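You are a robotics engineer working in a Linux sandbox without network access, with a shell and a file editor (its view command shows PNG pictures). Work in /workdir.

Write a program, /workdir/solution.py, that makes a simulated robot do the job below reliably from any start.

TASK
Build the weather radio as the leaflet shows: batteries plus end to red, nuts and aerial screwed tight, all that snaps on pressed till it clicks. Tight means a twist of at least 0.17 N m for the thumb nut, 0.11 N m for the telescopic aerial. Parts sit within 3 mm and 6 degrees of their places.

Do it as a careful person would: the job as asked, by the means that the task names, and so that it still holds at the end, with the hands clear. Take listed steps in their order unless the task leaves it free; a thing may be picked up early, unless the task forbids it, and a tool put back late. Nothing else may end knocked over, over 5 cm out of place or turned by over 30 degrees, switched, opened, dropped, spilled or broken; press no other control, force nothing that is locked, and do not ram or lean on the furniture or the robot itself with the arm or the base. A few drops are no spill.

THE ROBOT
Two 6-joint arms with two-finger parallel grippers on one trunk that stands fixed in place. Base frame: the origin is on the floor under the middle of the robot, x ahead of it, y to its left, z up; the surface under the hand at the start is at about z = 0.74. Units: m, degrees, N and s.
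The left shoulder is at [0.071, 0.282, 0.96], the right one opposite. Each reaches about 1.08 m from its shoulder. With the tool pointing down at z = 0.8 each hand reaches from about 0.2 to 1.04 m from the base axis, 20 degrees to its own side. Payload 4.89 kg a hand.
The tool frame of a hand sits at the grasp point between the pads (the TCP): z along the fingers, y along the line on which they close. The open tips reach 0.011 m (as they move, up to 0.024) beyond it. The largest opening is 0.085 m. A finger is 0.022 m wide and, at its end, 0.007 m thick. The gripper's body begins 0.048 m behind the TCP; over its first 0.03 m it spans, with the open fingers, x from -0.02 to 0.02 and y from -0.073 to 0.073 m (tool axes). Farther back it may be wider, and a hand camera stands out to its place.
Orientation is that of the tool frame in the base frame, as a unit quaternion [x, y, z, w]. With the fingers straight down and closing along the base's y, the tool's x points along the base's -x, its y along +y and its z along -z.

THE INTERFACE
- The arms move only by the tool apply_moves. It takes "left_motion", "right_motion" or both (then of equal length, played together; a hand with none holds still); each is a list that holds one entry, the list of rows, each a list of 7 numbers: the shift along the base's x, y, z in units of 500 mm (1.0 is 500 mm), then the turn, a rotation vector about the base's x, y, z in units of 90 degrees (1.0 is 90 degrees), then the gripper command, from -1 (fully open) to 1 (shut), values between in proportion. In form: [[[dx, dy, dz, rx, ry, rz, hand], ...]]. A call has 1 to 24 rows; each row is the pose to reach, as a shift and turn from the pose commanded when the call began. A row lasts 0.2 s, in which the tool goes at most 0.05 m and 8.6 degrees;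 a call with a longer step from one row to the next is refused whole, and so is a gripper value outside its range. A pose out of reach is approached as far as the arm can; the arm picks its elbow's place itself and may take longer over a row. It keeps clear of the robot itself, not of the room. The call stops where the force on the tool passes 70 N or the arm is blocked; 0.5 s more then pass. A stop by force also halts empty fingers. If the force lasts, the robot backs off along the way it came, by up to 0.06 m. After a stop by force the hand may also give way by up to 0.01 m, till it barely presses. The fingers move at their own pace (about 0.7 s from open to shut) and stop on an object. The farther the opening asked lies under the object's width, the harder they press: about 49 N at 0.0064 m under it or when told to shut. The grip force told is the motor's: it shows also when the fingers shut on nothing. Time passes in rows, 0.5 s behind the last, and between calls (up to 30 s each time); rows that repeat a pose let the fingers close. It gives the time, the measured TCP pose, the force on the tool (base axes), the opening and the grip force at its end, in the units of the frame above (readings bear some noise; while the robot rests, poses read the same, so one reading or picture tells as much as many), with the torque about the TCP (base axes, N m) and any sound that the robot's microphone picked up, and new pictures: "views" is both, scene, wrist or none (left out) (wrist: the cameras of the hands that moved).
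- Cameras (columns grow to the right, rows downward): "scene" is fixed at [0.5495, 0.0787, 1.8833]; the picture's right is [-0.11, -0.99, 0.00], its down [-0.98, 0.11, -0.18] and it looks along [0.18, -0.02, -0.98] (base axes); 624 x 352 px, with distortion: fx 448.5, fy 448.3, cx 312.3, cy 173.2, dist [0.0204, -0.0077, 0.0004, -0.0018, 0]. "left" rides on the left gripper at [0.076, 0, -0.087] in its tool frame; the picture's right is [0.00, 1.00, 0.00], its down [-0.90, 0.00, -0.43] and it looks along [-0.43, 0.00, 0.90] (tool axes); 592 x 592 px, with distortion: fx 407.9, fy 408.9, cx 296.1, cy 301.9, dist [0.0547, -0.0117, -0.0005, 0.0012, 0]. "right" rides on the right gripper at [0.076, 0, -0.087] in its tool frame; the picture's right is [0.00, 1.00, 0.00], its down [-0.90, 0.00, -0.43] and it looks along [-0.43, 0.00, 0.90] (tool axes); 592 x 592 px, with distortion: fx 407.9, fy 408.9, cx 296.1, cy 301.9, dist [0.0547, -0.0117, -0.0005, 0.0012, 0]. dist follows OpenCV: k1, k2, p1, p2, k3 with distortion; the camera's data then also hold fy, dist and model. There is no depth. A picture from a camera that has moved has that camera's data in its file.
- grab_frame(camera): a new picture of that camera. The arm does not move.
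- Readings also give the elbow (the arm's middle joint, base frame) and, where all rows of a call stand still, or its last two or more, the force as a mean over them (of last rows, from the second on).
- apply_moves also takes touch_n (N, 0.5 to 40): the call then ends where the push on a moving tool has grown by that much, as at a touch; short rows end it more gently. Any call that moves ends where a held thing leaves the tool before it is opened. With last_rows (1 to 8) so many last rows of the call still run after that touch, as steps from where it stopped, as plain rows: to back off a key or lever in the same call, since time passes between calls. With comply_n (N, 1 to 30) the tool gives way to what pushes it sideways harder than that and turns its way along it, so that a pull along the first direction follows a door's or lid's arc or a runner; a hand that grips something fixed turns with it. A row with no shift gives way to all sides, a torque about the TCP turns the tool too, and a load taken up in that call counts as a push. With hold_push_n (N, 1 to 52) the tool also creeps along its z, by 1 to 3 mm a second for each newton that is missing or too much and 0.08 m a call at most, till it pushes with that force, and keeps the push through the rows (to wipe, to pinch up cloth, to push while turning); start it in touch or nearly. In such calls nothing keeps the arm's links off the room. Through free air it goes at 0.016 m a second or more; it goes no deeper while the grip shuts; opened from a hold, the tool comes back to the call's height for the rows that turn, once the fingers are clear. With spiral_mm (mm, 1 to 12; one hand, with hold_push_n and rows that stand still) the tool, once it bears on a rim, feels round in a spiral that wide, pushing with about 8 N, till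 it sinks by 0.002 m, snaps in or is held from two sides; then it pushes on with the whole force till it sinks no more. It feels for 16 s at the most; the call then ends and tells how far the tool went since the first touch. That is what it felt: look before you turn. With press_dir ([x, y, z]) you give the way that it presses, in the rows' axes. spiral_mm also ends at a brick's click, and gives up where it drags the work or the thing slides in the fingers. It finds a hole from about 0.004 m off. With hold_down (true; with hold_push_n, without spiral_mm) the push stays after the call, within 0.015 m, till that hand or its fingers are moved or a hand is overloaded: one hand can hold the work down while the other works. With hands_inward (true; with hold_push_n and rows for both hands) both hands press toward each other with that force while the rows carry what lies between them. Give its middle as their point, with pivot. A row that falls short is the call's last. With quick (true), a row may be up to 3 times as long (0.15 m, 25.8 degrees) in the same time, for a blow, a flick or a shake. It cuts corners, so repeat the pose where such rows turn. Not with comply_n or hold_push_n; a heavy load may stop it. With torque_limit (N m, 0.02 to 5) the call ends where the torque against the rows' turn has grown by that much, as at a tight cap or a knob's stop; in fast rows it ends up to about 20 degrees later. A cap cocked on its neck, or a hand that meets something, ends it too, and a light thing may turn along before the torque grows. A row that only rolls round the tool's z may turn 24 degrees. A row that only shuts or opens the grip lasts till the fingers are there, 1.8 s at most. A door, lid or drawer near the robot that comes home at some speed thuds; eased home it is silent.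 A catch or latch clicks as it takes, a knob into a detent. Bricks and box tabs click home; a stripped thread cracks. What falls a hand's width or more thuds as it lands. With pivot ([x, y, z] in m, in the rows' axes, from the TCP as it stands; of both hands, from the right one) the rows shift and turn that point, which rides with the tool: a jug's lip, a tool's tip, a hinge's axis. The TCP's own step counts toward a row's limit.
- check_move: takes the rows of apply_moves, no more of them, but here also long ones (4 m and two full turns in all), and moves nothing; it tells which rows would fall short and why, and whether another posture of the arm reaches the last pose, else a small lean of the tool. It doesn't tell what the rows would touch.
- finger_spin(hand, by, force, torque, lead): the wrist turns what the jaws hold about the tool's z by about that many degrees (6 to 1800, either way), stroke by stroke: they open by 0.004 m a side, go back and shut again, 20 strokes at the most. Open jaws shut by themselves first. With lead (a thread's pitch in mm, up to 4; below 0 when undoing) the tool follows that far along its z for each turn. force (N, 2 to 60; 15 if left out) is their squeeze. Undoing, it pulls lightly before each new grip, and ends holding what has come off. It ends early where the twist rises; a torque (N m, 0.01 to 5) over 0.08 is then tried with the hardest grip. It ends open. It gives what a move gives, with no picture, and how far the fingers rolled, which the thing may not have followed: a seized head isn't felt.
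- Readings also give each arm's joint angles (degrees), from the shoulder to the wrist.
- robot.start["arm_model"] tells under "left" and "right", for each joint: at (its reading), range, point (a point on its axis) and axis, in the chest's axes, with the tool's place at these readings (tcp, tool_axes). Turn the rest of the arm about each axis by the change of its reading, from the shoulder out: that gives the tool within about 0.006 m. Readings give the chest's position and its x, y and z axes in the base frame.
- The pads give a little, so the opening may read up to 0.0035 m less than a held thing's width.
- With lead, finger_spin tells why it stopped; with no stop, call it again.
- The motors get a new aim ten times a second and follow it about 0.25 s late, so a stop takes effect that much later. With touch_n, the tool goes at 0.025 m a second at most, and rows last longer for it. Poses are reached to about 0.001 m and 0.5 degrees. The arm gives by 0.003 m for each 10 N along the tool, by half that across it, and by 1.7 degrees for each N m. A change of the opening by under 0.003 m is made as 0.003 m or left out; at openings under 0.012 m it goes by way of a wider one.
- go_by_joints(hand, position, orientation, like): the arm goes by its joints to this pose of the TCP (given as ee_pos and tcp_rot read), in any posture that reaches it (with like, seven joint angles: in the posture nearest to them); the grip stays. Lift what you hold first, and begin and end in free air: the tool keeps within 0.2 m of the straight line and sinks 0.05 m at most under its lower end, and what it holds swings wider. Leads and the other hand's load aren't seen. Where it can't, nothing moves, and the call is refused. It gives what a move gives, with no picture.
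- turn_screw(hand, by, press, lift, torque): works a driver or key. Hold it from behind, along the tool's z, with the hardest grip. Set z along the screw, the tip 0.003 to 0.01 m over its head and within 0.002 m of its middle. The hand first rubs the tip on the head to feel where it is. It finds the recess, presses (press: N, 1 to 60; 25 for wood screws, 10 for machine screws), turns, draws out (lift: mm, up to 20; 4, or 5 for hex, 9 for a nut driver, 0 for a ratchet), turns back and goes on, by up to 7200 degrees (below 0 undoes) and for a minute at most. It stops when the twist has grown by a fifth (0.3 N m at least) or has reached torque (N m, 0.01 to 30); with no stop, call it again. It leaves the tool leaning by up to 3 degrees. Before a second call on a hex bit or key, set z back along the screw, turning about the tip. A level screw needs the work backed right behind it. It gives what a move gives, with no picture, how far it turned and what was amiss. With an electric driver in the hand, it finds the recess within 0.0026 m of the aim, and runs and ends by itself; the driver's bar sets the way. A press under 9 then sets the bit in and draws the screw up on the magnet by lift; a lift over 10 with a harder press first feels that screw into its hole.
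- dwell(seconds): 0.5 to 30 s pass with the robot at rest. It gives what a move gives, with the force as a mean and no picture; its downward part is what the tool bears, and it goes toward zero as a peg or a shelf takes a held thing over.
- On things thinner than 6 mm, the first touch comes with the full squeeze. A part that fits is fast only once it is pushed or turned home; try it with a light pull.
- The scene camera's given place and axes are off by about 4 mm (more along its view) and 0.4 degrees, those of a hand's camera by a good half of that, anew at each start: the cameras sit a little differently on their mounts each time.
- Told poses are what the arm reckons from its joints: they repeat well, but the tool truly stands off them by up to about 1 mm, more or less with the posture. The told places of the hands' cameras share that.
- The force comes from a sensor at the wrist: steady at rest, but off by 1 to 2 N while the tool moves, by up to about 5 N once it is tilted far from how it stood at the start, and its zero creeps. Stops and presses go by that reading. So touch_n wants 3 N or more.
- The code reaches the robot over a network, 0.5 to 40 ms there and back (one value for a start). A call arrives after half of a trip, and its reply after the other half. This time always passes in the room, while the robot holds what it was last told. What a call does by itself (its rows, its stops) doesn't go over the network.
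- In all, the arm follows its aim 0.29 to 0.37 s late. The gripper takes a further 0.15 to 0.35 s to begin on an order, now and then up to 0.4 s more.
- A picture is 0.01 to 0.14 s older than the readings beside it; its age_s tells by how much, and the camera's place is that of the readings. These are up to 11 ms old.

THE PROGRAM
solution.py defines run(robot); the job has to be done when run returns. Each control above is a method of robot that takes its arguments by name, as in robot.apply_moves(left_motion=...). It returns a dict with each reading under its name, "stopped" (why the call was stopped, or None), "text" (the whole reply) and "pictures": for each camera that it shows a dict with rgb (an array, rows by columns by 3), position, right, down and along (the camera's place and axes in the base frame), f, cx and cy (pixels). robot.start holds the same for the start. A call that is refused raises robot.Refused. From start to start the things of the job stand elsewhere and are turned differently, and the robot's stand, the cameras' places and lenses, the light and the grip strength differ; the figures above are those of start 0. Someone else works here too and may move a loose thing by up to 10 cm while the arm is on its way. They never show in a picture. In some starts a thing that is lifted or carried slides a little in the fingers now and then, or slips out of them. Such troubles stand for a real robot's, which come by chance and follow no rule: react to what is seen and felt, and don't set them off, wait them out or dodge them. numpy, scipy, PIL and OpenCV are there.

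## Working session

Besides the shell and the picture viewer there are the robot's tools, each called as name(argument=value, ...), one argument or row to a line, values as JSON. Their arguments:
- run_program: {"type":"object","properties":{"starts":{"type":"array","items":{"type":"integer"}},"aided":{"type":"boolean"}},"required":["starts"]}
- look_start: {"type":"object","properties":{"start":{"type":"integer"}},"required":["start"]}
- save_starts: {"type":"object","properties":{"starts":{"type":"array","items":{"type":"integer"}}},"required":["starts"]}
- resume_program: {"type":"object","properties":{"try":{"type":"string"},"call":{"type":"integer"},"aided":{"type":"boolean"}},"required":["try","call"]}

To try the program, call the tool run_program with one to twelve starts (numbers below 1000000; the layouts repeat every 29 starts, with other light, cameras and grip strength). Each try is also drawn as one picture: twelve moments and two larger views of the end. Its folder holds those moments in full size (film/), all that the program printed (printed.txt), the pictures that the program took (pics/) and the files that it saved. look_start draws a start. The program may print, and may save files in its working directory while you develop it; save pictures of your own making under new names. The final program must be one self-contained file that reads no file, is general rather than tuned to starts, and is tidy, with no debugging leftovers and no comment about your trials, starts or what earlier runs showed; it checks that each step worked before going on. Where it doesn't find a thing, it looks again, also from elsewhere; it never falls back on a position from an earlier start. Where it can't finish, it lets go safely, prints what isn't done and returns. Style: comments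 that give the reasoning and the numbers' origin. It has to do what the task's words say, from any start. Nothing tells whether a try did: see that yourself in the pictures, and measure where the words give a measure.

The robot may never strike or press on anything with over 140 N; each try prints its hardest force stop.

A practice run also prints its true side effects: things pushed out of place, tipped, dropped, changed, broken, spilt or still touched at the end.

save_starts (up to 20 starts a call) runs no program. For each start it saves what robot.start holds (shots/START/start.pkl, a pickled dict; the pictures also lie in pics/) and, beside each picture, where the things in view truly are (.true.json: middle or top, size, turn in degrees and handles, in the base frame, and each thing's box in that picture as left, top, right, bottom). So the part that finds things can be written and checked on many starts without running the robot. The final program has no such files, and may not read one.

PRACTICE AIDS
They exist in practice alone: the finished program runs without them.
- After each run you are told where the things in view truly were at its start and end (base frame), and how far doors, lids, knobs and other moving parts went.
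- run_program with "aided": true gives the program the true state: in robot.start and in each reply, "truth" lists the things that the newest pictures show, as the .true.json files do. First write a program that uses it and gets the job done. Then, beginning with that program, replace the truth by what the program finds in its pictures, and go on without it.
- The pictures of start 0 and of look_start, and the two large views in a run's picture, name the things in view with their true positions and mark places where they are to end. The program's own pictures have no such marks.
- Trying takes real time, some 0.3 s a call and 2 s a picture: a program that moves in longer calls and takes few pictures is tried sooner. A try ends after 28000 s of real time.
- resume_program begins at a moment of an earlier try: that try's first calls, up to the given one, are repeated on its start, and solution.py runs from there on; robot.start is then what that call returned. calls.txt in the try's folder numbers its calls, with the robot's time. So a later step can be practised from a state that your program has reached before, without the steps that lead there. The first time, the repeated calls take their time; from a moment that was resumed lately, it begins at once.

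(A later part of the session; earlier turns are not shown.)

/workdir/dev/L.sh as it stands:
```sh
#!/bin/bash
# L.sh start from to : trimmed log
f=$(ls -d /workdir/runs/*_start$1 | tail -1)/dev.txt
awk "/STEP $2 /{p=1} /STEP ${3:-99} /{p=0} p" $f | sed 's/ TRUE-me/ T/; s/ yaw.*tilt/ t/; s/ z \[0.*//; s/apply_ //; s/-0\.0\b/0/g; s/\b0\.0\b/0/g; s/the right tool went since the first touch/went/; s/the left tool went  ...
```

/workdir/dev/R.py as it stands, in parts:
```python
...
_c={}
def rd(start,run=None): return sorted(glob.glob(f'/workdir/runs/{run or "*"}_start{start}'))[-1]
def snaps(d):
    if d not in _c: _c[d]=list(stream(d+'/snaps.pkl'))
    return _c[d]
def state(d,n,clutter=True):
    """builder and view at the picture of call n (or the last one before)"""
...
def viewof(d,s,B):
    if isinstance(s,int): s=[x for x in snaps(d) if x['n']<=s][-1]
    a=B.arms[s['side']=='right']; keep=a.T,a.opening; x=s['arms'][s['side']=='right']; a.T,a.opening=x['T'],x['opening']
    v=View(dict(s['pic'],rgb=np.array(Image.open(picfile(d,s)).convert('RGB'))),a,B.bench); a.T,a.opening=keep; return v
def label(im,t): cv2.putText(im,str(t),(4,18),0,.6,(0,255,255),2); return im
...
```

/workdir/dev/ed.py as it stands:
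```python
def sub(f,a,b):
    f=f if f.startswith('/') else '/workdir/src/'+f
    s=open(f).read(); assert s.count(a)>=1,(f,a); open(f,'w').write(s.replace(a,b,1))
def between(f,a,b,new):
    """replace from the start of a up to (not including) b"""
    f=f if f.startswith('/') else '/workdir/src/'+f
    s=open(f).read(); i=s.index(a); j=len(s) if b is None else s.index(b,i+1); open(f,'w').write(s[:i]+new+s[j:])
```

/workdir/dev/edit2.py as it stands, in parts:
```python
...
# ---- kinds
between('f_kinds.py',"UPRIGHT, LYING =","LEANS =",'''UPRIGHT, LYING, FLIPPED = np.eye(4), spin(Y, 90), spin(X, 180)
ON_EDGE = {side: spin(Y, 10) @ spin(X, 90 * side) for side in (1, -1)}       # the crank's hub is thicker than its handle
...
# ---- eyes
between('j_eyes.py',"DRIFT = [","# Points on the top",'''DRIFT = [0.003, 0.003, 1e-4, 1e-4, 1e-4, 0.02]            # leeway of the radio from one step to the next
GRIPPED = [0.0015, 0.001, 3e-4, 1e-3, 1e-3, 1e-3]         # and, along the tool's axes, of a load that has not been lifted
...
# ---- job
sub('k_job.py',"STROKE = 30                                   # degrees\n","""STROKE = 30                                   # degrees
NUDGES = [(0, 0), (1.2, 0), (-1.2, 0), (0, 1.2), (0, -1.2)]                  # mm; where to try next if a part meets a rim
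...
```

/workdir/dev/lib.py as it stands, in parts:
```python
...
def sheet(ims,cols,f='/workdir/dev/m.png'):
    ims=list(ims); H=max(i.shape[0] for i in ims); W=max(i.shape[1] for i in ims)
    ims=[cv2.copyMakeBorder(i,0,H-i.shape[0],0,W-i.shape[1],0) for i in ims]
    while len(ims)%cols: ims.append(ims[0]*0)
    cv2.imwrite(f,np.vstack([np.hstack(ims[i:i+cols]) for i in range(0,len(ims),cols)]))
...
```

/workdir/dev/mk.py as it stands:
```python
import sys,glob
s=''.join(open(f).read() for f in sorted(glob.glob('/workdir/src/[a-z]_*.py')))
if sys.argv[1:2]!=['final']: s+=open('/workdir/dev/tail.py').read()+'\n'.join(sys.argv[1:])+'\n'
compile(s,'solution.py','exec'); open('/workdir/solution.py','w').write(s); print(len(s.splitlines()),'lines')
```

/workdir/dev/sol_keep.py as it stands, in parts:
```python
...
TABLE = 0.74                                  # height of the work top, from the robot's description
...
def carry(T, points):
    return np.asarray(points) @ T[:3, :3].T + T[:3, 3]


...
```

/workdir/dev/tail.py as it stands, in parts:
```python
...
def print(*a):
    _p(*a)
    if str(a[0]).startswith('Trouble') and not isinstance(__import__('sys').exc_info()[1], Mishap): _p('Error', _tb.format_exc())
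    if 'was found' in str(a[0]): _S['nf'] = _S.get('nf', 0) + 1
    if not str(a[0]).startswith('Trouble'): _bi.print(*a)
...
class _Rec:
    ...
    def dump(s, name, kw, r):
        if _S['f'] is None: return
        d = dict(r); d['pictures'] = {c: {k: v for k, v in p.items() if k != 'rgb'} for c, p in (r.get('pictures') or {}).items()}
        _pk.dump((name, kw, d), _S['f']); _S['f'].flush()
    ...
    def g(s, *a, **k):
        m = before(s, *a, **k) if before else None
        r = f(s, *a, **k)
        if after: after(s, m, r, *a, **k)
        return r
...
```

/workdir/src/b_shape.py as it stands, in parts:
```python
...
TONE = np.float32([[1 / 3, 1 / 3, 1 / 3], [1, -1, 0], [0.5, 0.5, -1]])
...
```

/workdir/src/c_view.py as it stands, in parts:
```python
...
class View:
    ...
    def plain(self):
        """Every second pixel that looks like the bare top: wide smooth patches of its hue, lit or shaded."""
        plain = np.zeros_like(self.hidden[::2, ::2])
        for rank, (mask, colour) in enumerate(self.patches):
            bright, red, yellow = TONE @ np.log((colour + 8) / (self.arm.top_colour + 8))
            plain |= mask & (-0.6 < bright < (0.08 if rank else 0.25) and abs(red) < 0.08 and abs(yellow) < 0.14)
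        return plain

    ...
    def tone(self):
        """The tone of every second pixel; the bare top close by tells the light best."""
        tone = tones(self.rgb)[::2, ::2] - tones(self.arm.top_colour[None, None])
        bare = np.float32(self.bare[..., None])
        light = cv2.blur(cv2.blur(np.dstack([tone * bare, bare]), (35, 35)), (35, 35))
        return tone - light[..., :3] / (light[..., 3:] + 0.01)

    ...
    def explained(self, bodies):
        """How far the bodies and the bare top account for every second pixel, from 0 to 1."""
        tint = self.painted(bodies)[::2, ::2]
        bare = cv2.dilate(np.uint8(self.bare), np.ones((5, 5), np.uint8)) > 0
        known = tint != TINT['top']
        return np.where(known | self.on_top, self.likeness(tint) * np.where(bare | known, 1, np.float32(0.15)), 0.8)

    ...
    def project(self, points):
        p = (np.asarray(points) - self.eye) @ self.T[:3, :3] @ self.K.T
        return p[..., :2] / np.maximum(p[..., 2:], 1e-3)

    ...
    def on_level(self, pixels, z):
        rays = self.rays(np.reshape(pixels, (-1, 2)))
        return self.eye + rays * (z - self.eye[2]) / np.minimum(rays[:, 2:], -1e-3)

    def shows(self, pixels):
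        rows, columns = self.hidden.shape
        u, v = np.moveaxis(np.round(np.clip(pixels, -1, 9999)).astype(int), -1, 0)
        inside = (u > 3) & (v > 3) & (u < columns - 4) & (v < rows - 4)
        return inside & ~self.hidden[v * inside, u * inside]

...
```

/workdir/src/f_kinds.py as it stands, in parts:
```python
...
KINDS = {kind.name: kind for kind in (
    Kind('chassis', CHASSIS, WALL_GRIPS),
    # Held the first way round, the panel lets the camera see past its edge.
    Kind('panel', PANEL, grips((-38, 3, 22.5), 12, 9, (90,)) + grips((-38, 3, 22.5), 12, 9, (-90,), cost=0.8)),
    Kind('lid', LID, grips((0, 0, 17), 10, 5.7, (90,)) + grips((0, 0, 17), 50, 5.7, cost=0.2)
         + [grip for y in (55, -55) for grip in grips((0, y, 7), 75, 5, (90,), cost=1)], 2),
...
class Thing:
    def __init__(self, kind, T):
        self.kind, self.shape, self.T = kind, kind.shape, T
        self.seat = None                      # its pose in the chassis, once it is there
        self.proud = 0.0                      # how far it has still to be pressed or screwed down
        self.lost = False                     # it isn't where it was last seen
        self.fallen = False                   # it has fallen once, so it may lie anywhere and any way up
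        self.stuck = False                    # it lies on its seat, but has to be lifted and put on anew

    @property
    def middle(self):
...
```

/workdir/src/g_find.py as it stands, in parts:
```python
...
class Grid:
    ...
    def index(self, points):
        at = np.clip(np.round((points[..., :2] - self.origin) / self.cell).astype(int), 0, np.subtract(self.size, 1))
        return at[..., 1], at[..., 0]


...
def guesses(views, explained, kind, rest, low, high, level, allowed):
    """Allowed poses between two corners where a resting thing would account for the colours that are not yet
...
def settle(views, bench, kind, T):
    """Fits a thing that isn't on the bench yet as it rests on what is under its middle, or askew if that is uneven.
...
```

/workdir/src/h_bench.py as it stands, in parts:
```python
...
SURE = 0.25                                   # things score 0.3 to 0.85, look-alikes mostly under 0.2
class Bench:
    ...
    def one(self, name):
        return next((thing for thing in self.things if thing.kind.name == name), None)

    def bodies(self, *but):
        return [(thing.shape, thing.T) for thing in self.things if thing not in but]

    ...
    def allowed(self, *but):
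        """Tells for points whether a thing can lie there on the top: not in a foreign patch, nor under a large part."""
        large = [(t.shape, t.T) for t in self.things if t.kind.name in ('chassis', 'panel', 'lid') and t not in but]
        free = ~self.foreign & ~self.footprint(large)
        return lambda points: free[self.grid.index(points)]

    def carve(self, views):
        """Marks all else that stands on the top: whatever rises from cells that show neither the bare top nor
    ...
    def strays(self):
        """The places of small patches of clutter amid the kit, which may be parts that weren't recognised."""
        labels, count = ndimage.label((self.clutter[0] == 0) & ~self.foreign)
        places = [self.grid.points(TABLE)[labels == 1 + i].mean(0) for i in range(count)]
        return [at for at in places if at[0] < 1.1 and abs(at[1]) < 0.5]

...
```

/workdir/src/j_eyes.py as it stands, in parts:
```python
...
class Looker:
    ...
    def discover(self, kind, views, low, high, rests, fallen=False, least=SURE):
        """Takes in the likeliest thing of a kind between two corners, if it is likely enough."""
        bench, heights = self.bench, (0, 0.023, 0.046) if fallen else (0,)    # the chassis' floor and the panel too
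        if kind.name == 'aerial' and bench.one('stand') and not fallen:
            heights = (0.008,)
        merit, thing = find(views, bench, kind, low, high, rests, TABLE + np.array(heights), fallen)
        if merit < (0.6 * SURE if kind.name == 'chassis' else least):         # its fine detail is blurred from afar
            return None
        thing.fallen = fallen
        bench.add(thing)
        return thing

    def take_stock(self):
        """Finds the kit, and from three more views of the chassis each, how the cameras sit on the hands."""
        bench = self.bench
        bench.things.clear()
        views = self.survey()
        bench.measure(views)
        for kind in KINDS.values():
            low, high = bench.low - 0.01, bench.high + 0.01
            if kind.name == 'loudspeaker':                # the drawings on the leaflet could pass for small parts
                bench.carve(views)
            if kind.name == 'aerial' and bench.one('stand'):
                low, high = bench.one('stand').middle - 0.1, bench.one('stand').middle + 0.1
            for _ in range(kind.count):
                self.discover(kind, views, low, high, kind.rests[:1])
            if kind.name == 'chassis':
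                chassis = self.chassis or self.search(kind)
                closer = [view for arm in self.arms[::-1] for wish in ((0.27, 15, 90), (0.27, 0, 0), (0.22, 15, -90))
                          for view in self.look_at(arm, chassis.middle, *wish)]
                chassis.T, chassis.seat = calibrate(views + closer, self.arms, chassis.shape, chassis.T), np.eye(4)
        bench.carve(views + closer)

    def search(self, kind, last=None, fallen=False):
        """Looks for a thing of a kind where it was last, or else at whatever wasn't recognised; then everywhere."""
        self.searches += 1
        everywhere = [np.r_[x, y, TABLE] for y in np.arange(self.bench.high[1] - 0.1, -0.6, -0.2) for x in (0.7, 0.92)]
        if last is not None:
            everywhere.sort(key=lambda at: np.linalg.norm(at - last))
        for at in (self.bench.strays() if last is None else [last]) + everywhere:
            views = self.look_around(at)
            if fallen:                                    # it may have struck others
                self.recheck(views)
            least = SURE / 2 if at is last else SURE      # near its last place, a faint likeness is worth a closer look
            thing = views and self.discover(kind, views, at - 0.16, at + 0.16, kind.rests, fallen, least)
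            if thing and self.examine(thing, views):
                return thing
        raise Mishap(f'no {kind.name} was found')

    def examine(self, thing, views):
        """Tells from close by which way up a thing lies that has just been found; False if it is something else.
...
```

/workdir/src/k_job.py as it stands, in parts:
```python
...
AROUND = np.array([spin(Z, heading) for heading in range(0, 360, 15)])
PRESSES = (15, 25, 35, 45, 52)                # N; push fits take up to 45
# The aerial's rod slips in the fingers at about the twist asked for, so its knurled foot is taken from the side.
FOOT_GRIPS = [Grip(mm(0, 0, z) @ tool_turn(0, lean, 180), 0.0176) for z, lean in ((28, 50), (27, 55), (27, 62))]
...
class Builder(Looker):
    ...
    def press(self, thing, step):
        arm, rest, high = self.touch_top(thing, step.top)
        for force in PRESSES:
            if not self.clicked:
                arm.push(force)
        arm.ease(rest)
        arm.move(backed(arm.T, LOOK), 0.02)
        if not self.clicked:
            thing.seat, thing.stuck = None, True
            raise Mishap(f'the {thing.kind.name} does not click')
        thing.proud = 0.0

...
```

```bash
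cd /workdir; for f in runs/02[67]_start*/dev.txt; do awk '/STEP 8 /{p=1} /STEP 9 /{p=0} p' $f | grep "insert lid\|lowered\|inspect\|spiral" | sed 's/.*insert lid \(. lean [0-9]* w [0-9]*\).*/\1/; s/.*spiral.*went: \(\[[^]]*\]\).*/SP\1/; s/.*lowered True \(.*\) F.*\(\[.*\]\)$/L\1 \2/; s/.*inspect lid share \(.*\) TRUE.*tilt \([0-9]*\).*/I \1 t\2/; s/-0\.0\b/0/g; s/\b0\.0\b/0/g' | tr '\n' ' '; echo; done
```

```text
r lean 0 w 10 SP[0.0006, -0.0004, -0.0027] L[1.0 1.0 -1.2][-0.4 -0.9 0.3] ['snap'] I 1.00 [-0.2 0 0][0 0.8 -0.1]  t0 
r lean 1 w 10 L[-0.1 0.3 0.1][-0.4 0.1 0] ['snap'] I 0.99 [-0.3 0.5 0.6][-0.9 0.3 0.4]  t0 
r lean 1 w 10 SP[-0.0008, 0.0003, -0.0033] L[-0.1 -0.2 1.5][0.6 -1.4 -0.3] [] I 0.97 [-0.5 -0.2 0.9][-1.0 1.2 0.2]  t0 
r lean 15 w 50 L[0.2 0.6 -1.0][0 0 -0.2] ['snap'] I 1.00 [-0.1 -0.4 -0.4][-0.1 -0.1 -0.1]  t0 
r lean 30 w 50 L[0 0 0.9][0.3 -0.2 0.4] [] I 1.00 [0.1 0.3 -1.2][-0.8 0.1 -0.4]  t0 
r lean 1 w 10 SP[0.0002, -0.0003, -0.0034] L[1.0 -0.7 -1.9][-1.3 -0.2 -0.7] ['snap'] I 0.99 [-0.3 0.3 1.8][-0.4 0.6 0]  t0 
r lean 30 w 10 SP[-0.0005, -0.0002, -0.0014] L[1.1 -0.7 -0.3][0.4 -0.7 0.3] ['snap'] I 0.98 [-0.7 -1.2 0.3][-0.9 0.6 -0.1]  t0 

r lean 30 w 10 SP[0.001, 0.0016, -0.0025] L[-0.9 0.8 -0.6][-0.8 -1.1 -0.6] ['snap'] I 0.98 [0.1 -1.9 0.5][-0.2 0.1 -0.2]  t0 
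r lean 0 w 10 SP[0.001, -0.0004, -0.0025] L[0.7 2.4 0.4][-1.9 -1.4 0.5] [] I 0.98 [0.4 0.7 0.9][-0.9 0.1 -0.2]  t0 
r lean 0 w 10 SP[-0.0002, 0.0002, -0.0028] L[-0.6 0.2 1.0][-0.7 -1.9 -0.6] [] I 0.99 [-0.2 0.4 0.5][-0.4 0.1 -0.2]  t0 
r lean 15 w 10 SP[-0.0026, -0.0014, -0.0034] L[0.6 -2.0 0.6][0.8 -0.9 0.1] [] I 0.99 [0.3 -0.8 0.6][-0.8 0 0.1]  t0 
r lean 15 w 10 SP[-0.0008, -0.0002, -0.0019] L[0 0.7 -1.0][1.4 -0.5 -1.7] ['snap'] I 0.97 [0.8 1.6 2.8][1.5 -0.2 -0.2]  t0 
r lean 30 w 10 SP[0.0006, 0.0015, -0.0024] L[0.5 1.3 0][-1.6 0 0.1] [] I 0.96 [0.7 -0.7 1.0][-2.0 0.3 0.2]  t2 
r lean 30 w 50 SP[-0.004, -0.0007, -0.0019] L[0.7 -3.7 -1.1][0.5 -0.7 -2.7] ['snap'] I 1.00 [-0.1 -1.3 -0.5][0.4 0.4 -0.5]  t0 
r lean 15 w 50 L[0.4 0.7 -1.3][0 0.2 -0.1] ['snap'] I 1.00 [-0.2 1.8 -0.3][-0.7 -0.2 0.3]  t0 
r lean 0 w 10 SP[0.0003, 0.0007, -0.0023] L[-0.3 0.8 -1.3][2.8 -1.3 0.3] ['snap'] I 0.98 [0 -0.3 1.6][-1.0 -0.3 -0.2]  t0 
r lean 15 w 10 SP[0.0005, -0.0025, -0.0027] L[2.1 0.8 1.1][-1.7 -1.5 -0.4] [] I 0.95 [0.8 -1.9 2.8][-1.2 0.1 -0.1]  t0 
r lean 30 w 10 L[-0.5 -0.3 -0.9][0.2 0 -0.1] ['snap'] I 0.96 [-0.6 -0.1 -0.2][0 -0.2 -0.1]  t0 
r lean 15 w 50 SP[-0.003, -0.0038, -0.0044] L[4.0 -2.9 -1.6][-0.6 -0.4 1.0] [] I 0.99 [0.8 0 -0.1][-0.9 -0.1 0.6]  t0 
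```

```bash
cd /workdir; W=150 dev/L.sh 161 15 16 | head -60; W=150 dev/L.sh 159 1 2 | head -60
```

```text
[439] STEP 15 bulb cpu 38 t 1110
[439] take bulb r lean 45 w 14 open 36 cost 1.3 at [1.006 -0.26 0.766]
[442] refit bulb 1 0.43 [7.0 1.5 0][0 0 -0.5] 
[444] refit bulb 2 0.43 [1.1 -0.1 0][0 0 -0.4] 
[446] Trouble: the bulb is not in the fingers as planned.
[446] RECOVER
[448] STEP 15 bulb cpu 38 t 1125
[448] take bulb r lean 45 w 14 open 28 cost 1.3 at [1.015 -0.258 0.766]
[450] refit bulb 1 0.28 [0 0 0][0 0 0] 
[450] Trouble: the bulb is not where it was.
[450] RECOVER
[452] SEARCH bulb
[456] find bulb 0.28 [1.051 -0.264 0.747][-1.0 0 0]
[466] examined bulb False [1.051 -0.263 0.747] up [-1.0 0 0] 
[470] find bulb 0.26 [1.041 -0.254 0.747][-1.0 0 0]
[480] examined bulb False [1.042 -0.254 0.747] up [-1.0 0 0] 
[485] find bulb 0.17 [1.05 -0.235 0.747][-1.0 0 0]
[489] find bulb 0.17 [0.819 -0.379 0.747][-1.0 0 0]
[493] find bulb 0.68 [0.624 -0.189 0.747][-1.0 0 0]
[499] examined bulb True [0.624 -0.189 0.747] up [-1.0 0 0] 
[499] STEP 15 bulb cpu 43 t 1229
[499] take bulb r lean 45 w 14 open 36 cost 1.3 at [0.642 -0.203 0.766]
[502] refit bulb 1 0.76 [-0.6 0.9 0][0 0 -0.8] 
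[504] refit bulb 2 0.67 [0.1 -0.1 0][0 0 0.4] 
[506] gripped 13.6 F [1.5 -1.6 -0.9]
[507] sight 0.35 [-0.3 0 0][0 0 0] 
[508] insert bulb r lean 45 w 14 open 36 cost 1.3 at [0.744 -0.095 0.818]
[513] sight 0.72 [0.2 -0.2 -0.2][0 -0.5 0] 
[513] refit chassis 1 0.80 [0.2 -0.5 0][0 0 -0.1] 
[516] r {'touch_': 4} at [744.8 -95.9 818.7] F [2.8 -1.9 -1.3] tz 0.12 w 0.0136 | touch
[516] eased z 818.7 F [1.5 -0.8 -0.7]
[516] lowered True [-0.1 0.4 0.1][0.2 0.2 0] F [2.8 -1.9 -1.3] []
[519] refit chassis 1 0.78 [0.1 0.3 0][0 0 0.1] 
[519] inspect bulb 0.99 [-0.1 0.6 0.3][-0.3 0.3 0] 
[519] approach bulb r lean 0 w 0 open 0 cost 0 at [0.749 -0.077 0.836]
[521] refit chassis 1 0.76 [0 0.4 0][0 0 0.2] 
[523] r {'touch_': 4} at [749.2 -77.1 829.2] F [0.8 -0.7 1.1] tz 0.02 w 0 | touch
[523] top high 1.2 z 829.2
[524] r {'hold_p': 15} at [750.4 -76.5 828.5] F [0.7 -0.5 14.5] tz 0.01 w 0 | 
[525] r {'hold_p': 25} at [750.2 -76.4 827.6] F [-3.7 -2.7 25.2] tz 0.03 w 0 | heard: snap
[527] eased z 827.9 F [-0.3 0 0.5]
[152] STEP 1 loudspeaker cpu 32 t 295
[152] take loudspeaker l lean 0 w 54 open 76 cost 0.1 at [0.701 -0.107 0.778]
[155] refit loudspeaker 1 0.69 [1.0 -0.7 0][0 0 -5.1] T [0 0 0] t 0
[157] refit loudspeaker 2 0.70 [0.3 0.2 0][0 0 2.0] T [0 0 0] t 0
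[159] gripped 52.9 F [1.0 -1.2 -0.1]
[160] sight 0.67 [0 0.5 -0.4][0 0 0] T [0 0 1.0] t 0
[161] insert loudspeaker l lean 0 w 54 open 62 cost 0.1 at [0.846 0.066 0.783]
[163] l {} at [846.1 66.4 838.7] F [0.7 -0.9 1.2] tz -0.01 w 0.0044 | stopped in row 7 (left hand): the held thing left the tool; the commanded pose i
[163] Trouble: the loudspeaker slipped out of the fingers.
[163] RECOVER
[165] SEARCH loudspeaker
[169] refit cap 2 0.74 [0.8 -0.7 0][0 0 -0.3] 
[169] find loudspeaker 0.16 [0.811 0.038 0.765][-0.83 0.08 0.55] T [2.0 0 1.0] t 60
[175] examined loudspeaker False [0.812 0.039 0.767] up [-0.83 0.08 0.55] T [1.0 -1.0 -1.0] t 60
[179] refit battery 2 0.69 [-0.4 -0.2 0][0 0 0.5] T [0 0 0] t 0
[179] refit cap 2 0.86 [0 0.3 0][0 0 -0.1] 
[179] find loudspeaker 0.26 [0.815 0.042 0.771][-0.81 0.22 0.55] T [-2.0 -4.0 -5.0] t 60
[185] examined loudspeaker True [0.812 0.039 0.767] up [-0.81 0.22 0.55] T [1.0 -1.0 -1.0] t 60
[185] STEP 1 loudspeaker cpu 44 t 372
[185] FREE loudspeaker
[185] take loudspeaker l lean 0 w 54 open 76 cost 0 at [0.814 0.043 0.783]
[187] refit loudspeaker 1 0.64 [0.4 -0.7 -0.3][-2.0 -0.9 -0.6] T [0 -1.0 0] t 60
[189] refit loudspeaker 2 0.66 [0.1 0 0.1][-0.1 -0.1 0] T [0 -1.0 0] t 60
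[191] gripped 52.0 F [0.9 -1.9 0.8]
[192] sight 0.64 [-0.4 0.1 -0.2][0 0 0] T [0 -1.0 0] t 60
[193] put_down l lean 0 w 54 open 76 cost 0 at [0.687 0.247 0.777]
[197] sight 0.89 [0.4 -0.3 -0.6][0.2 -0.8 0.3] T [0 -1.0 0] t 57
[199] l {'touch_': 4} at [686.4 246.7 776.0] F [0.9 -0.8 1.0] tz 0.01 w 0.0508 | touch
[201] take loudspeaker l lean 42 w 54 open 76 cost 1.1 at [0.67 0.251 0.776]
[203] refit loudspeaker 1 0.72 [-5.8 1.5 0][0 0 -11.7] T [5.0 -1.0 -1.0] t 62
[203] Trouble: the loudspeaker is not where it was.
[203] RECOVER
[205] STEP 1 loudspeaker cpu 48 t 412
[205] take loudspeaker l lean 42 w 54 open 76 cost 1.1 at [0.666 0.256 0.776]
[207] refit loudspeaker 1 0.65 [3.3 -0.4 0][0 0 7.9] T [2.0 -1.0 -1.0] t 62
[209] refit loudspeaker 2 0.57 [0 0 0][0 0 -0.5] T [1.0 -1.0 -1.0] t 62
[211] gripped 54.1 F [1.4 -3.2 -1.0]
[212] sight 0.29 [-0.4 0.3 0.1][0 0 0] T [1.0 -1.0 -1.0] t 62
[213] insert loudspeaker l lean 15 w 54 open 62 cost 0.3 at [0.846 0.068 0.786]
[218] sight 0.68 [-0.2 0.6 1.0][-1.8 5.3 0.6] T [1.0 -1.0 -1.0] t 6
[218] SLID [-0.2 0.6 1.0][-1.8 5.3 0.6] T [1.0 -1.0 0] t 6
[218] refit chassis 1 0.62 [0 -1.5 0][0 0 -0.3] 
[221] l {'touch_': 4} at [845.9 68.3 787.7] F [2.6 -1.6 2.7] tz -0.12 w 0.0541 | touch
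[222] l {'hold_p': 6} at [846.0 68.3 787.7] F [2.6 -1.6 4.3] tz -0.14 w 0.0541 | 
[223] eased z 787.7 F [0.5 -0.7 1.5]
[223] lowered True [0 0 1.3][0 0.2 -0.1] F [2.8 -2.0 2.3] []
[226] refit chassis 1 0.74 [-0.1 -0.6 0][0 0 0] 
[226] inspect loudspeaker 0.84 [-0.3 -0.1 1.2][-0.1 -0.1 0] T [0 0 0] t 0
```

```bash
cd /workdir; grep -h "find bulb" runs/02[67]_start*/dev.txt | cut -c1-60 | awk '{printf "%s ", $4}'; echo; for k in aerial crank "small knob" "thumb nut" battery "ferrite rod" cap "tuning knob" dynamo loudspeaker "tuner board" tray stand lid panel chassis; do echo -n "$k: "; for f in runs/02[67]_start*/dev.txt; do awk '/STEP 0/{exit} 1' $f | grep "find $k" | sed "s/.*find $k //" | awk '{print $1}'; done | sort | head -6 | tr '\n' ' '; echo; done; awk '/STEP 0/{exit} 1' runs/027_start161/dev.txt | cut -c1-100 | tail -8; cd dev; OPENBLAS_NUM_THREADS=1 python R.py 161:442:bulb 161:444:bulb 161:499:bulb
```

```text
0.58 0.48 0.48 0.49 0.60 0.36 0.55 0.48 0.44 0.48 0.44 0.50 0.53 0.52 0.49 0.52 0.31 0.28 0.26 0.17 0.17 0.68 0.51 0.54 0.39 
aerial: 0.48 0.52 0.54 0.56 0.56 0.57 
crank: 0.60 0.64 0.65 0.65 0.65 0.68 
small knob: 0.70 0.71 0.71 0.74 0.75 0.75 
thumb nut: 0.56 0.62 0.63 0.65 0.65 0.66 
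battery: 0.37 0.37 0.38 0.39 0.40 0.41 
ferrite rod: 0.45 0.54 0.58 0.61 0.62 0.66 
cap: 0.50 0.52 0.52 0.61 0.66 0.66 
tuning knob: 0.58 0.62 0.65 0.66 0.67 0.69 
dynamo: 0.45 0.57 0.58 0.58 0.58 0.60 
loudspeaker: 0.47 0.52 0.52 0.54 0.54 0.54 
tuner board: 0.52 0.55 0.56 0.56 0.57 0.57 
tray: 0.53 0.61 0.62 0.63 0.63 0.63 
stand: 0.49 0.55 0.55 0.56 0.56 0.56 
lid: 0.74 0.74 0.81 0.82 0.82 0.83 
panel: 0.57 0.58 0.59 0.60 0.60 0.60 
chassis: 0.22 0.26 0.27 0.30 0.33 0.33 
[33]   find cap 0.70 [0.64 0.149 0.753][-0.0 0.0 1.0]
[33]   find crank 0.70 [0.651 0.079 0.749][-0.17 0.98 -0.0]
[33]   find thumb nut 0.72 [0.719 -0.279 0.748][0.0 0.0 1.0] TRUE-me [-0.0 1.0 0.0] yaw 65.0 tilt 0 
[33]   find thumb nut 0.66 [0.699 -0.211 0.748][0.0 -0.0 1.0] TRUE-me [0.0 1.0 0.0] yaw 35.0 tilt 0 
[33]   find small knob 0.87 [0.754 0.159 0.748][-0.0 0.0 1.0] TRUE-me [1.0 -1.0 1.0] yaw -57.0 tilt 
[33]   find small knob 0.71 [0.647 0.009 0.748][0.0 -0.0 1.0] TRUE-me [0.0 -1.0 1.0] yaw 64.0 tilt 0
[33]   find aerial 0.56 [0.645 -0.414 0.815][-0.0 0.0 1.0] TRUE-me [0.0 1.0 0.0] yaw -87.0 tilt 0 z 
[33]   find bulb 0.31 [1.029 -0.263 0.747][-1.0 -0.0 -0.0]
```

View /workdir/dev/m.png

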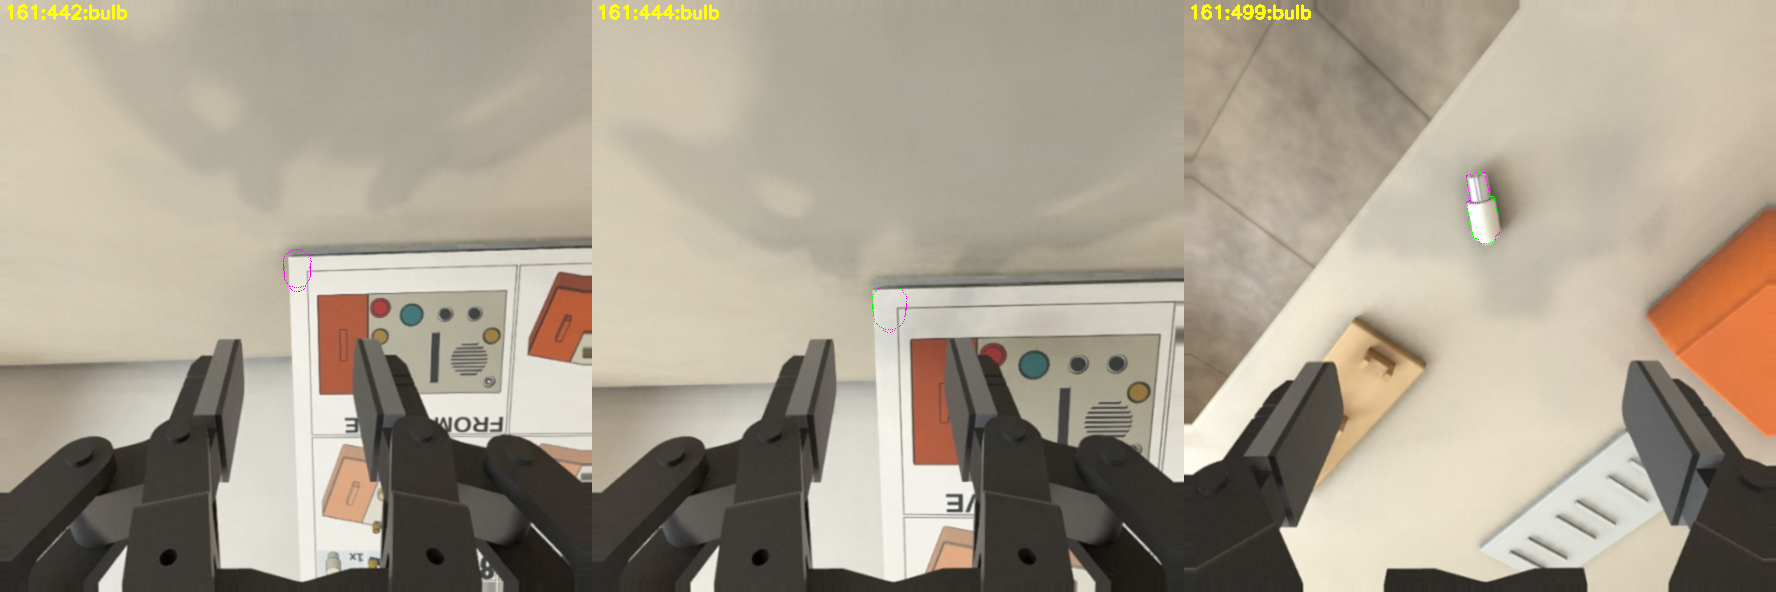

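```bash
cd /workdir; grep -h "refit bulb" runs/02[3-7]_start*/dev.txt | awk '{printf "%s:%s ", $4,$6}'; echo; cd dev; cat > a3.py <<'EOF'
from R import *
d=rd(161); S=snaps(d); print([s['n'] for s in S[:18]])
B,v=state(d,35); b=B.bench
V=[viewof(d,s,B) for s in S[:9]]
t=b.one('bulb'); b.things.remove(t)
ims=[]
for v in V:
    for at in ((0.624,-0.189,0.747),(1.029,-0.263,0.747)):
        p=v.project(np.array(at))
        if v.shows(p):
            u,w=p.astype(int); im=cv2.copyMakeBorder(np.uint8(v.rgb),40,40,40,40,0)[w:w+80,u:u+80,::-1]
            m=cv2.copyMakeBorder(cv2.resize(np.uint8(v.bare*255),None,fx=2,fy=2),40,40,40,40,0)[w:w+80,u:u+80]
            ims+= [cv2.resize(im,None,fx=3,fy=3),cv2.resize(np.dstack([m]*3),None,fx=3,fy=3)]
f=np.uint8(b.foreign*128+(b.clutter[0]==0)*127); f=cv2.resize(np.dstack([f]*3),None,fx=1.1,fy=1.1,interpolation=0); 
r,c=b.grid.index(t.middle); cv2.circle(f,(int(c*1.1),int(r*1.1)),2,(0,0,255)); ims.append(f)
sheet(ims,6)
k=KINDS['bulb']; ex=[v.explained(b.bodies()) for v in V]
G=sorted(guesses(V,ex,k,k.rests[0],b.low-.01,b.high+.01,TABLE,b.allowed()),key=lambda g:-g[0])
for m,T in G: 
    T2,sh=settle(V,b,k,T); print(round(m,2),round(sh,2),carry(T2,k.shape.middle).round(3))
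EOF
OPENBLAS_NUM_THREADS=1 python a3.py
```

```text
1:0.70 2:0.69 2:0.80 2:0.70 1:0.71 2:0.65 1:0.67 2:0.69 1:0.85 2:0.80 2:0.72 2:0.73 1:0.88 2:0.86 2:0.67 1:0.75 2:0.71 1:0.77 2:0.80 1:0.50 2:0.50 1:0.60 2:0.55 1:0.78 2:0.67 1:0.69 2:0.61 1:0.81 2:0.86 1:0.71 2:0.59 1:0.88 2:0.90 1:0.67 2:0.58 1:0.97 2:0.96 1:0.73 2:0.63 1:0.69 2:0.72 1:0.43 2:0.43 1:0.28 1:0.76 2:0.67 1:0.78 2:0.74 1:0.86 2:0.85 1:0.61 2:0.66 
[3, 5, 7, 9, 12, 14, 16, 18, 20, 22, 24, 26, 29, 31, 33, 36, 38, 41]Traceback (most recent call last):
  File "/workdir/dev/a3.py", line 5, in <module>
    t=b.one('bulb'); b.things.remove(t)
                     ~~~~~~~~~~~~~~~^^^
ValueError: list.remove(x): x not in list
```

View /workdir/dev/m.png

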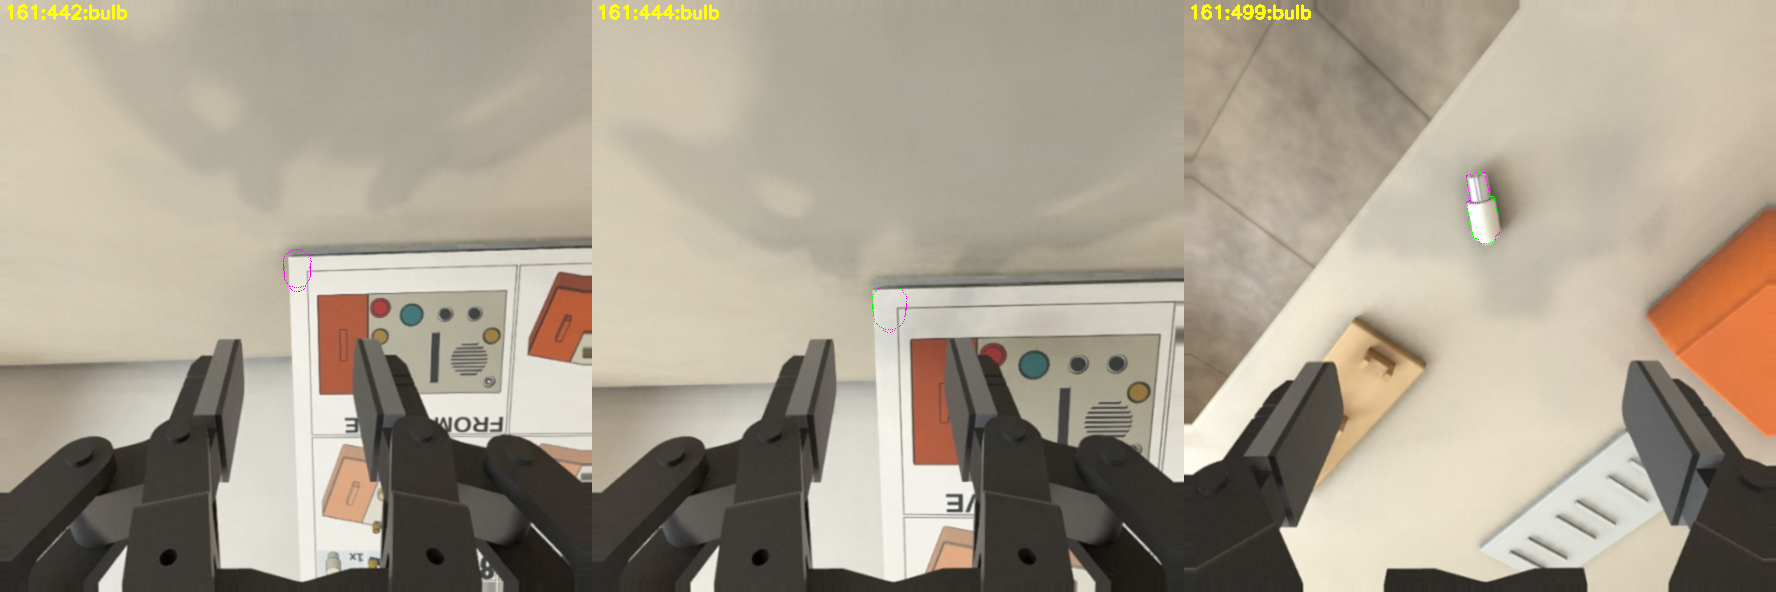

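```bash
cd /workdir/dev; sed -i 's/state(d,35)/state(d,36)/' a3.py; OPENBLAS_NUM_THREADS=1 python a3.py
```

```text
[3, 5, 7, 9, 12, 14, 16, 18, 20, 22, 24, 26, 29, 31, 33, 36, 38, 41]
0.73 0.41 [ 1.02  -0.251  0.747]
0.71 0.4 [ 1.021 -0.25   0.747]
0.71 0.44 [ 1.029 -0.263  0.747]
0.7 0.23 [ 1.048 -0.27   0.747]
0.68 0.24 [ 1.069 -0.267  0.747]
0.68 0.28 [ 1.03  -0.264  0.747]
0.68 0.19 [ 1.064 -0.275  0.747]
0.67 0.19 [ 1.048 -0.27   0.747]
0.66 0.42 [ 1.039 -0.713  0.747]
0.65 0.39 [ 1.021 -0.235  0.747]
0.65 0.38 [ 1.021 -0.235  0.747]
0.64 0.18 [ 1.08  -0.269  0.747]
0.64 0.19 [ 1.087 -0.257  0.747]
0.63 0.31 [ 1.04  -0.713  0.747]
```

View /workdir/dev/m.png

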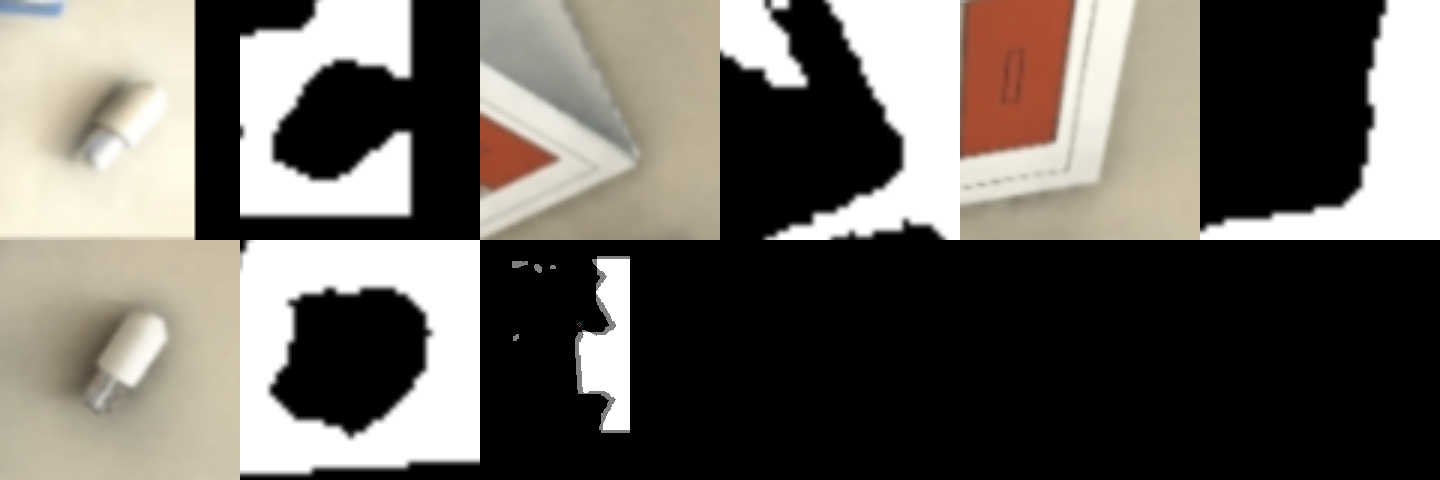

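```bash
cd /workdir/dev; cat > a3.py <<'EOF'
from R import *
import R
rows=[];ims=[]
for d in sorted(glob.glob('/workdir/runs/02[67]_start*')):
    S=snaps(d); B,v=state(d,S[16]['n'],False); b=B.bench
    for s in S[:15]:
        v=viewof(d,s,B)
        for rank,(mask,col) in enumerate(v.patches):
            t=TONE@np.log((col+8)/(v.arm.top_colour+8)); ok=(-0.6<t[0]<(0.08 if rank else .25) and abs(t[1])<.08 and abs(t[2])<.14)
            m=mask&v.on_top
            if ok and m.sum()>300:
                P=v.on_level(2*np.argwhere(m)[:,::-1],TABLE); rows.append((int(d.split('start')[-1]),s['n'],rank,mask.mean(),*t,*np.median(P,0)[:2]))
    c=[x['clutter'] for x in S[:17] if 'clutter' in x][-1]
    solid=np.unpackbits(c[0])[:b.clutter.size].reshape(b.clutter.shape)
    f=np.uint8(c[1]*90+solid[0]*80+solid[10]*80); f=np.dstack([f]*3); ims.append(label(cv2.resize(f,None,fx=1.4,fy=1.4,interpolation=0),d.split('start')[-1]))
    R._c.clear()
sheet(ims,10); pickle.dump(rows,open('rows.pkl','wb'))
r=np.array(rows); np.set_printoptions(linewidth=200,suppress=True,precision=3)
print(len(r),(r[:,2]>0).sum())
s=r[(r[:,7]>1.04)&(abs(r[:,8])<.4)]; print(s)
s=r[~((r[:,7]>1.04)&(abs(r[:,8])<.4))]; print(s[np.argsort(s[:,6])[:14]])
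EOF
OPENBLAS_NUM_THREADS=1 python a3.py
```

```text
441 141
[[118.     22.      1.      0.131  -0.125   0.006   0.015   1.042   0.12 ]
 [118.     24.      0.      0.146  -0.087   0.005   0.009   1.05    0.066]
 [118.     29.      1.      0.131  -0.052   0.012   0.037   1.041  -0.   ]
 [118.     33.      0.      0.158  -0.039   0.007   0.032   1.052   0.113]
 [128.      5.      3.      0.025  -0.185  -0.005  -0.035   1.168   0.236]
 [139.      5.      0.      0.253   0.012  -0.002  -0.001   1.045   0.24 ]
 [144.      7.      0.      0.254  -0.01    0.      0.003   1.046   0.081]
 [149.      5.      0.      0.165  -0.047  -0.      0.007   1.104   0.202]
 [152.     24.      0.      0.1    -0.121   0.028   0.047   1.097   0.243]
 [152.     33.      1.      0.092  -0.031  -0.003   0.004   1.051   0.285]
 [154.     22.      1.      0.068  -0.279   0.058   0.082   1.064   0.203]
 [154.     24.      2.      0.027  -0.292   0.056   0.09    1.071   0.255]
 [154.     26.      3.      0.035  -0.246   0.056   0.08    1.058   0.163]
 [154.     33.      1.      0.075  -0.242   0.006   0.017   1.068   0.253]
 [161.     16.      2.      0.027  -0.051  -0.065  -0.112   1.146  -0.241]]
[[154.      7.      1.      0.049  -0.013  -0.036  -0.061   0.944   0.288]
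 [152.      7.      2.      0.045  -0.015  -0.035  -0.061   0.916   0.273]
 [154.     33.      3.      0.027  -0.046  -0.035  -0.058   0.965   0.298]
 [159.      7.      1.      0.068   0.016  -0.036  -0.058   0.962   0.264]
 [116.     29.      0.      0.089   0.151  -0.03   -0.057   0.702  -0.173]
 [128.     29.      0.      0.154   0.122  -0.015  -0.053   0.681  -0.065]
 [128.      7.      1.      0.043   0.041  -0.023  -0.052   0.91    0.286]
 [164.      7.      1.      0.038   0.068  -0.024  -0.05    0.934   0.31 ]
 [152.     33.      3.      0.036   0.068  -0.027  -0.049   0.909   0.295]
 [149.     31.      1.      0.113   0.073  -0.01   -0.048   0.699  -0.182]
 [116.     31.      1.      0.072   0.026  -0.017  -0.046   0.712  -0.051]
 [154.     29.      0.      0.228   0.073  -0.022  -0.045   0.832  -0.018]
 [128.     31.      0.      0.121   0.035  -0.006  -0.044   0.705  -0.084]
 [118.     18.      1.      0.058   0.018  -0.015  -0.043   0.677  -0.047]]
```

View /workdir/dev/m.png

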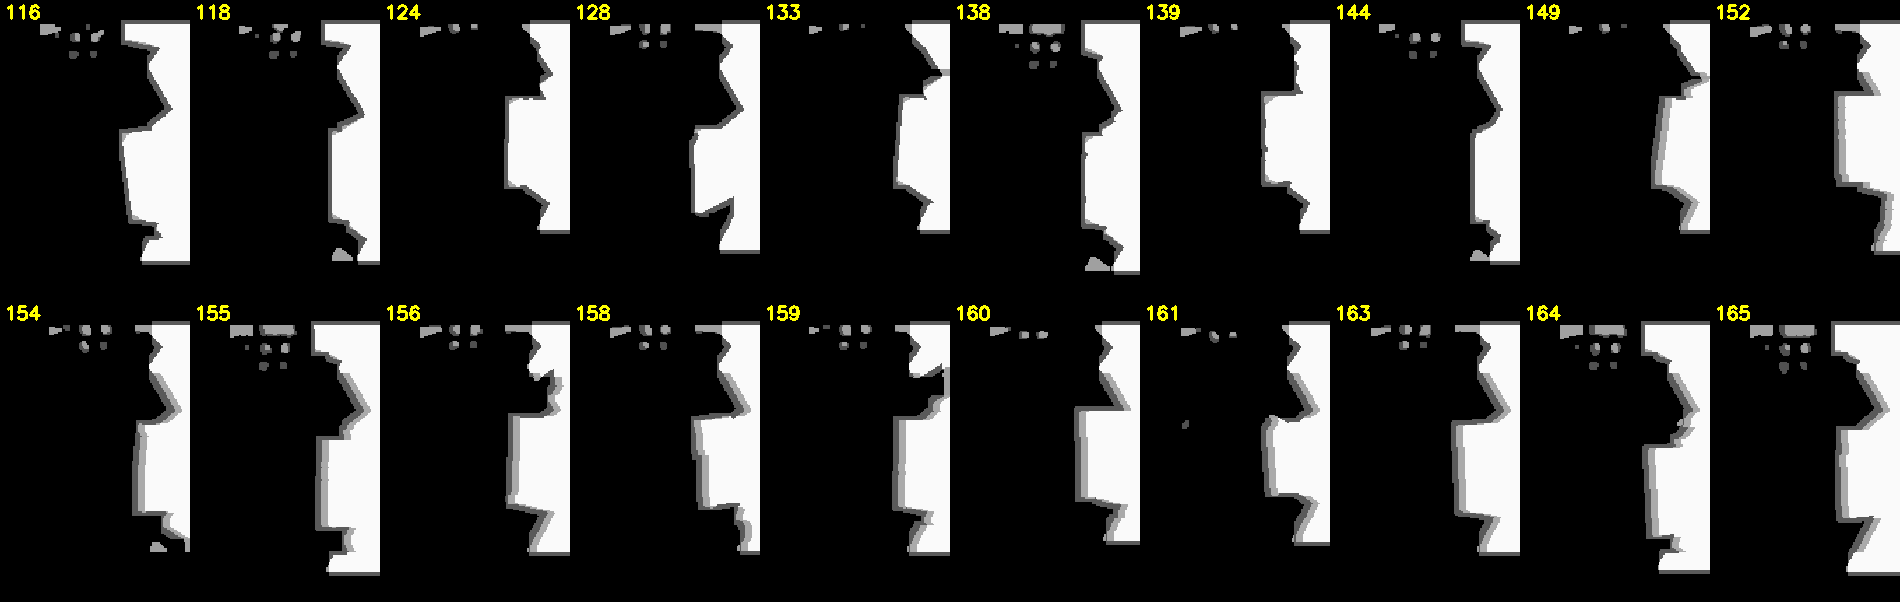

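```bash
cd /workdir/dev; cat > e.py <<'EOF'
from ed import *
sub('c_view.py','''wide smooth patches of its hue, lit or shaded."""''','''wide smooth patches of its hue, lit or shaded.
        The grey side of the leaflet's stand is bluer by 0.1 or more."""''')
sub('c_view.py','''abs(red) < 0.08 and abs(yellow) < 0.14)''','''abs(red) < 0.08 and -0.08 < yellow < 0.14)''')
sub('k_job.py','''PRESSES = (15, 25, 35, 45, 52)                # N; push fits take up to 45
''','''# Push fits take up to 45 N. A part that slips off an edge under a press lands with twice its force,
# so the hardest press is kept for a part that has been put on anew.
PRESSES = (15, 25, 35, 45, 50)
''')
sub('k_job.py','''        for force in PRESSES:
''','''        for force in PRESSES[:4 + thing.stubborn]:
''')
sub('k_job.py','''            thing.seat, thing.stuck = None, True
''','''            thing.seat, thing.stuck, thing.stubborn = None, True, True
''')
sub('f_kinds.py','''has to be lifted and put on anew
''','''has to be lifted and put on anew
        self.stubborn = False                 # it has once been pressed in vain
''')
sub('j_eyes.py','''        """Looks for a thing of a kind where it was last, or else at whatever wasn't recognised; then everywhere."""''','''        """Looks for a thing of a kind where it was last, then at whatever wasn't recognised, then everywhere."""''')
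sub('j_eyes.py','''        for at in (self.bench.strays() if last is None else [last]) + everywhere:''','''        for at in [last] * (last is not None) + self.bench.strays() + everywhere:''')
EOF
python e.py; cat > a3.py <<'EOF'
from R import *
d=rd(161); S=snaps(d)
B,v=state(d,36); b=B.bench
V=[viewof(d,s,B) for s in S[:9]]
t=b.one('bulb'); b.things.remove(t); b.carve(V)
k=KINDS['bulb']; ex=[v.explained(b.bodies()) for v in V]
G=sorted(guesses(V,ex,k,k.rests[0],b.low-.01,b.high+.01,TABLE,b.allowed()),key=lambda g:-g[0])
for m,T in G: 
    T2,sh=settle(V,b,k,T); print(round(m,2),round(sh,2),carry(T2,k.shape.middle).round(3))
G=sorted(guesses(V,ex,k,k.rests[0],(0.6,-.21),(.65,-.16),TABLE,b.allowed()),key=lambda g:-g[0])[:3]
for m,T in G: 
    T2,sh=settle(V,b,k,T); print(round(m,2),round(sh,2),carry(T2,k.shape.middle).round(3))
for v in V:
    p=v.project(carry(T2,np.array([[0,0,.005],[0,0,.022],[0.03,0,0.0]])))
    if v.shows(p).all(): print(v.tone[(p[:,1]/2).astype(int),(p[:,0]/2).astype(int)].round(2), v.rgb[(p[:,1]).astype(int),(p[:,0]).astype(int)].round())
EOF
OPENBLAS_NUM_THREADS=1 python a3.py
```

```text
0.66 0.42 [ 1.039 -0.713  0.747]
0.63 0.53 [ 0.624 -0.189  0.747]
0.63 0.31 [ 1.04  -0.713  0.747]
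0.57 0.3 [ 0.625 -0.191  0.747]
0.54 0.25 [0.64  0.07  0.747]
0.54 0.08 [ 0.623 -0.007  0.75 ]
0.54 0.11 [ 0.632 -0.005  0.747]
0.52 0.23 [0.633 0.001 0.747]
0.52 0.01 [ 0.629 -0.019  0.747]
0.51 0.04 [0.62  0.006 0.751]
0.51 0.01 [ 0.61  -0.008  0.747]
0.51 0.0 [ 0.608 -0.006  0.747]
0.51 0.0 [ 0.612 -0.019  0.747]
0.5 0.28 [ 0.945 -0.071  0.771]
0.63 0.53 [ 0.624 -0.189  0.747]
0.57 0.3 [ 0.625 -0.191  0.747]
0.55 0.21 [ 0.628 -0.209  0.747]
[[ 0.04 -0.   -0.  ]
 [-0.24 -0.03 -0.03]
 [ 0.01  0.    0.  ]] [[240. 227. 198.]
 [177. 172. 153.]
 [233. 220. 190.]]
[[ 0.03  0.   -0.  ]
 [-0.07 -0.02 -0.04]
 [ 0.02  0.   -0.  ]] [[207. 196. 172.]
 [176. 171. 153.]
 [205. 193. 170.]]
```

```bash
cd /workdir/dev; cat > e.py <<'EOF'
from ed import *
sub('j_eyes.py','''        thing.fallen = fallen
''','''        thing.fallen, thing.faint = fallen, merit < 1.5 * SURE
''')
sub('j_eyes.py','''                self.discover(kind, views, low, high, kind.rests[:1])
''','''                thing = self.discover(kind, views, low, high, kind.rests[:1])
                if thing and thing.faint and kind.grips:
                    self.examine(thing, [])
''')
sub('f_kinds.py','''        self.lost = False ''','''        self.faint = False                    # it was found with so little merit that it may be something else
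        self.lost = False ''')
EOF
python e.py; cd ..; cp -r src dev/src_bak3; python dev/mk.py SAB=0.3
```

```text
2038 lines
```

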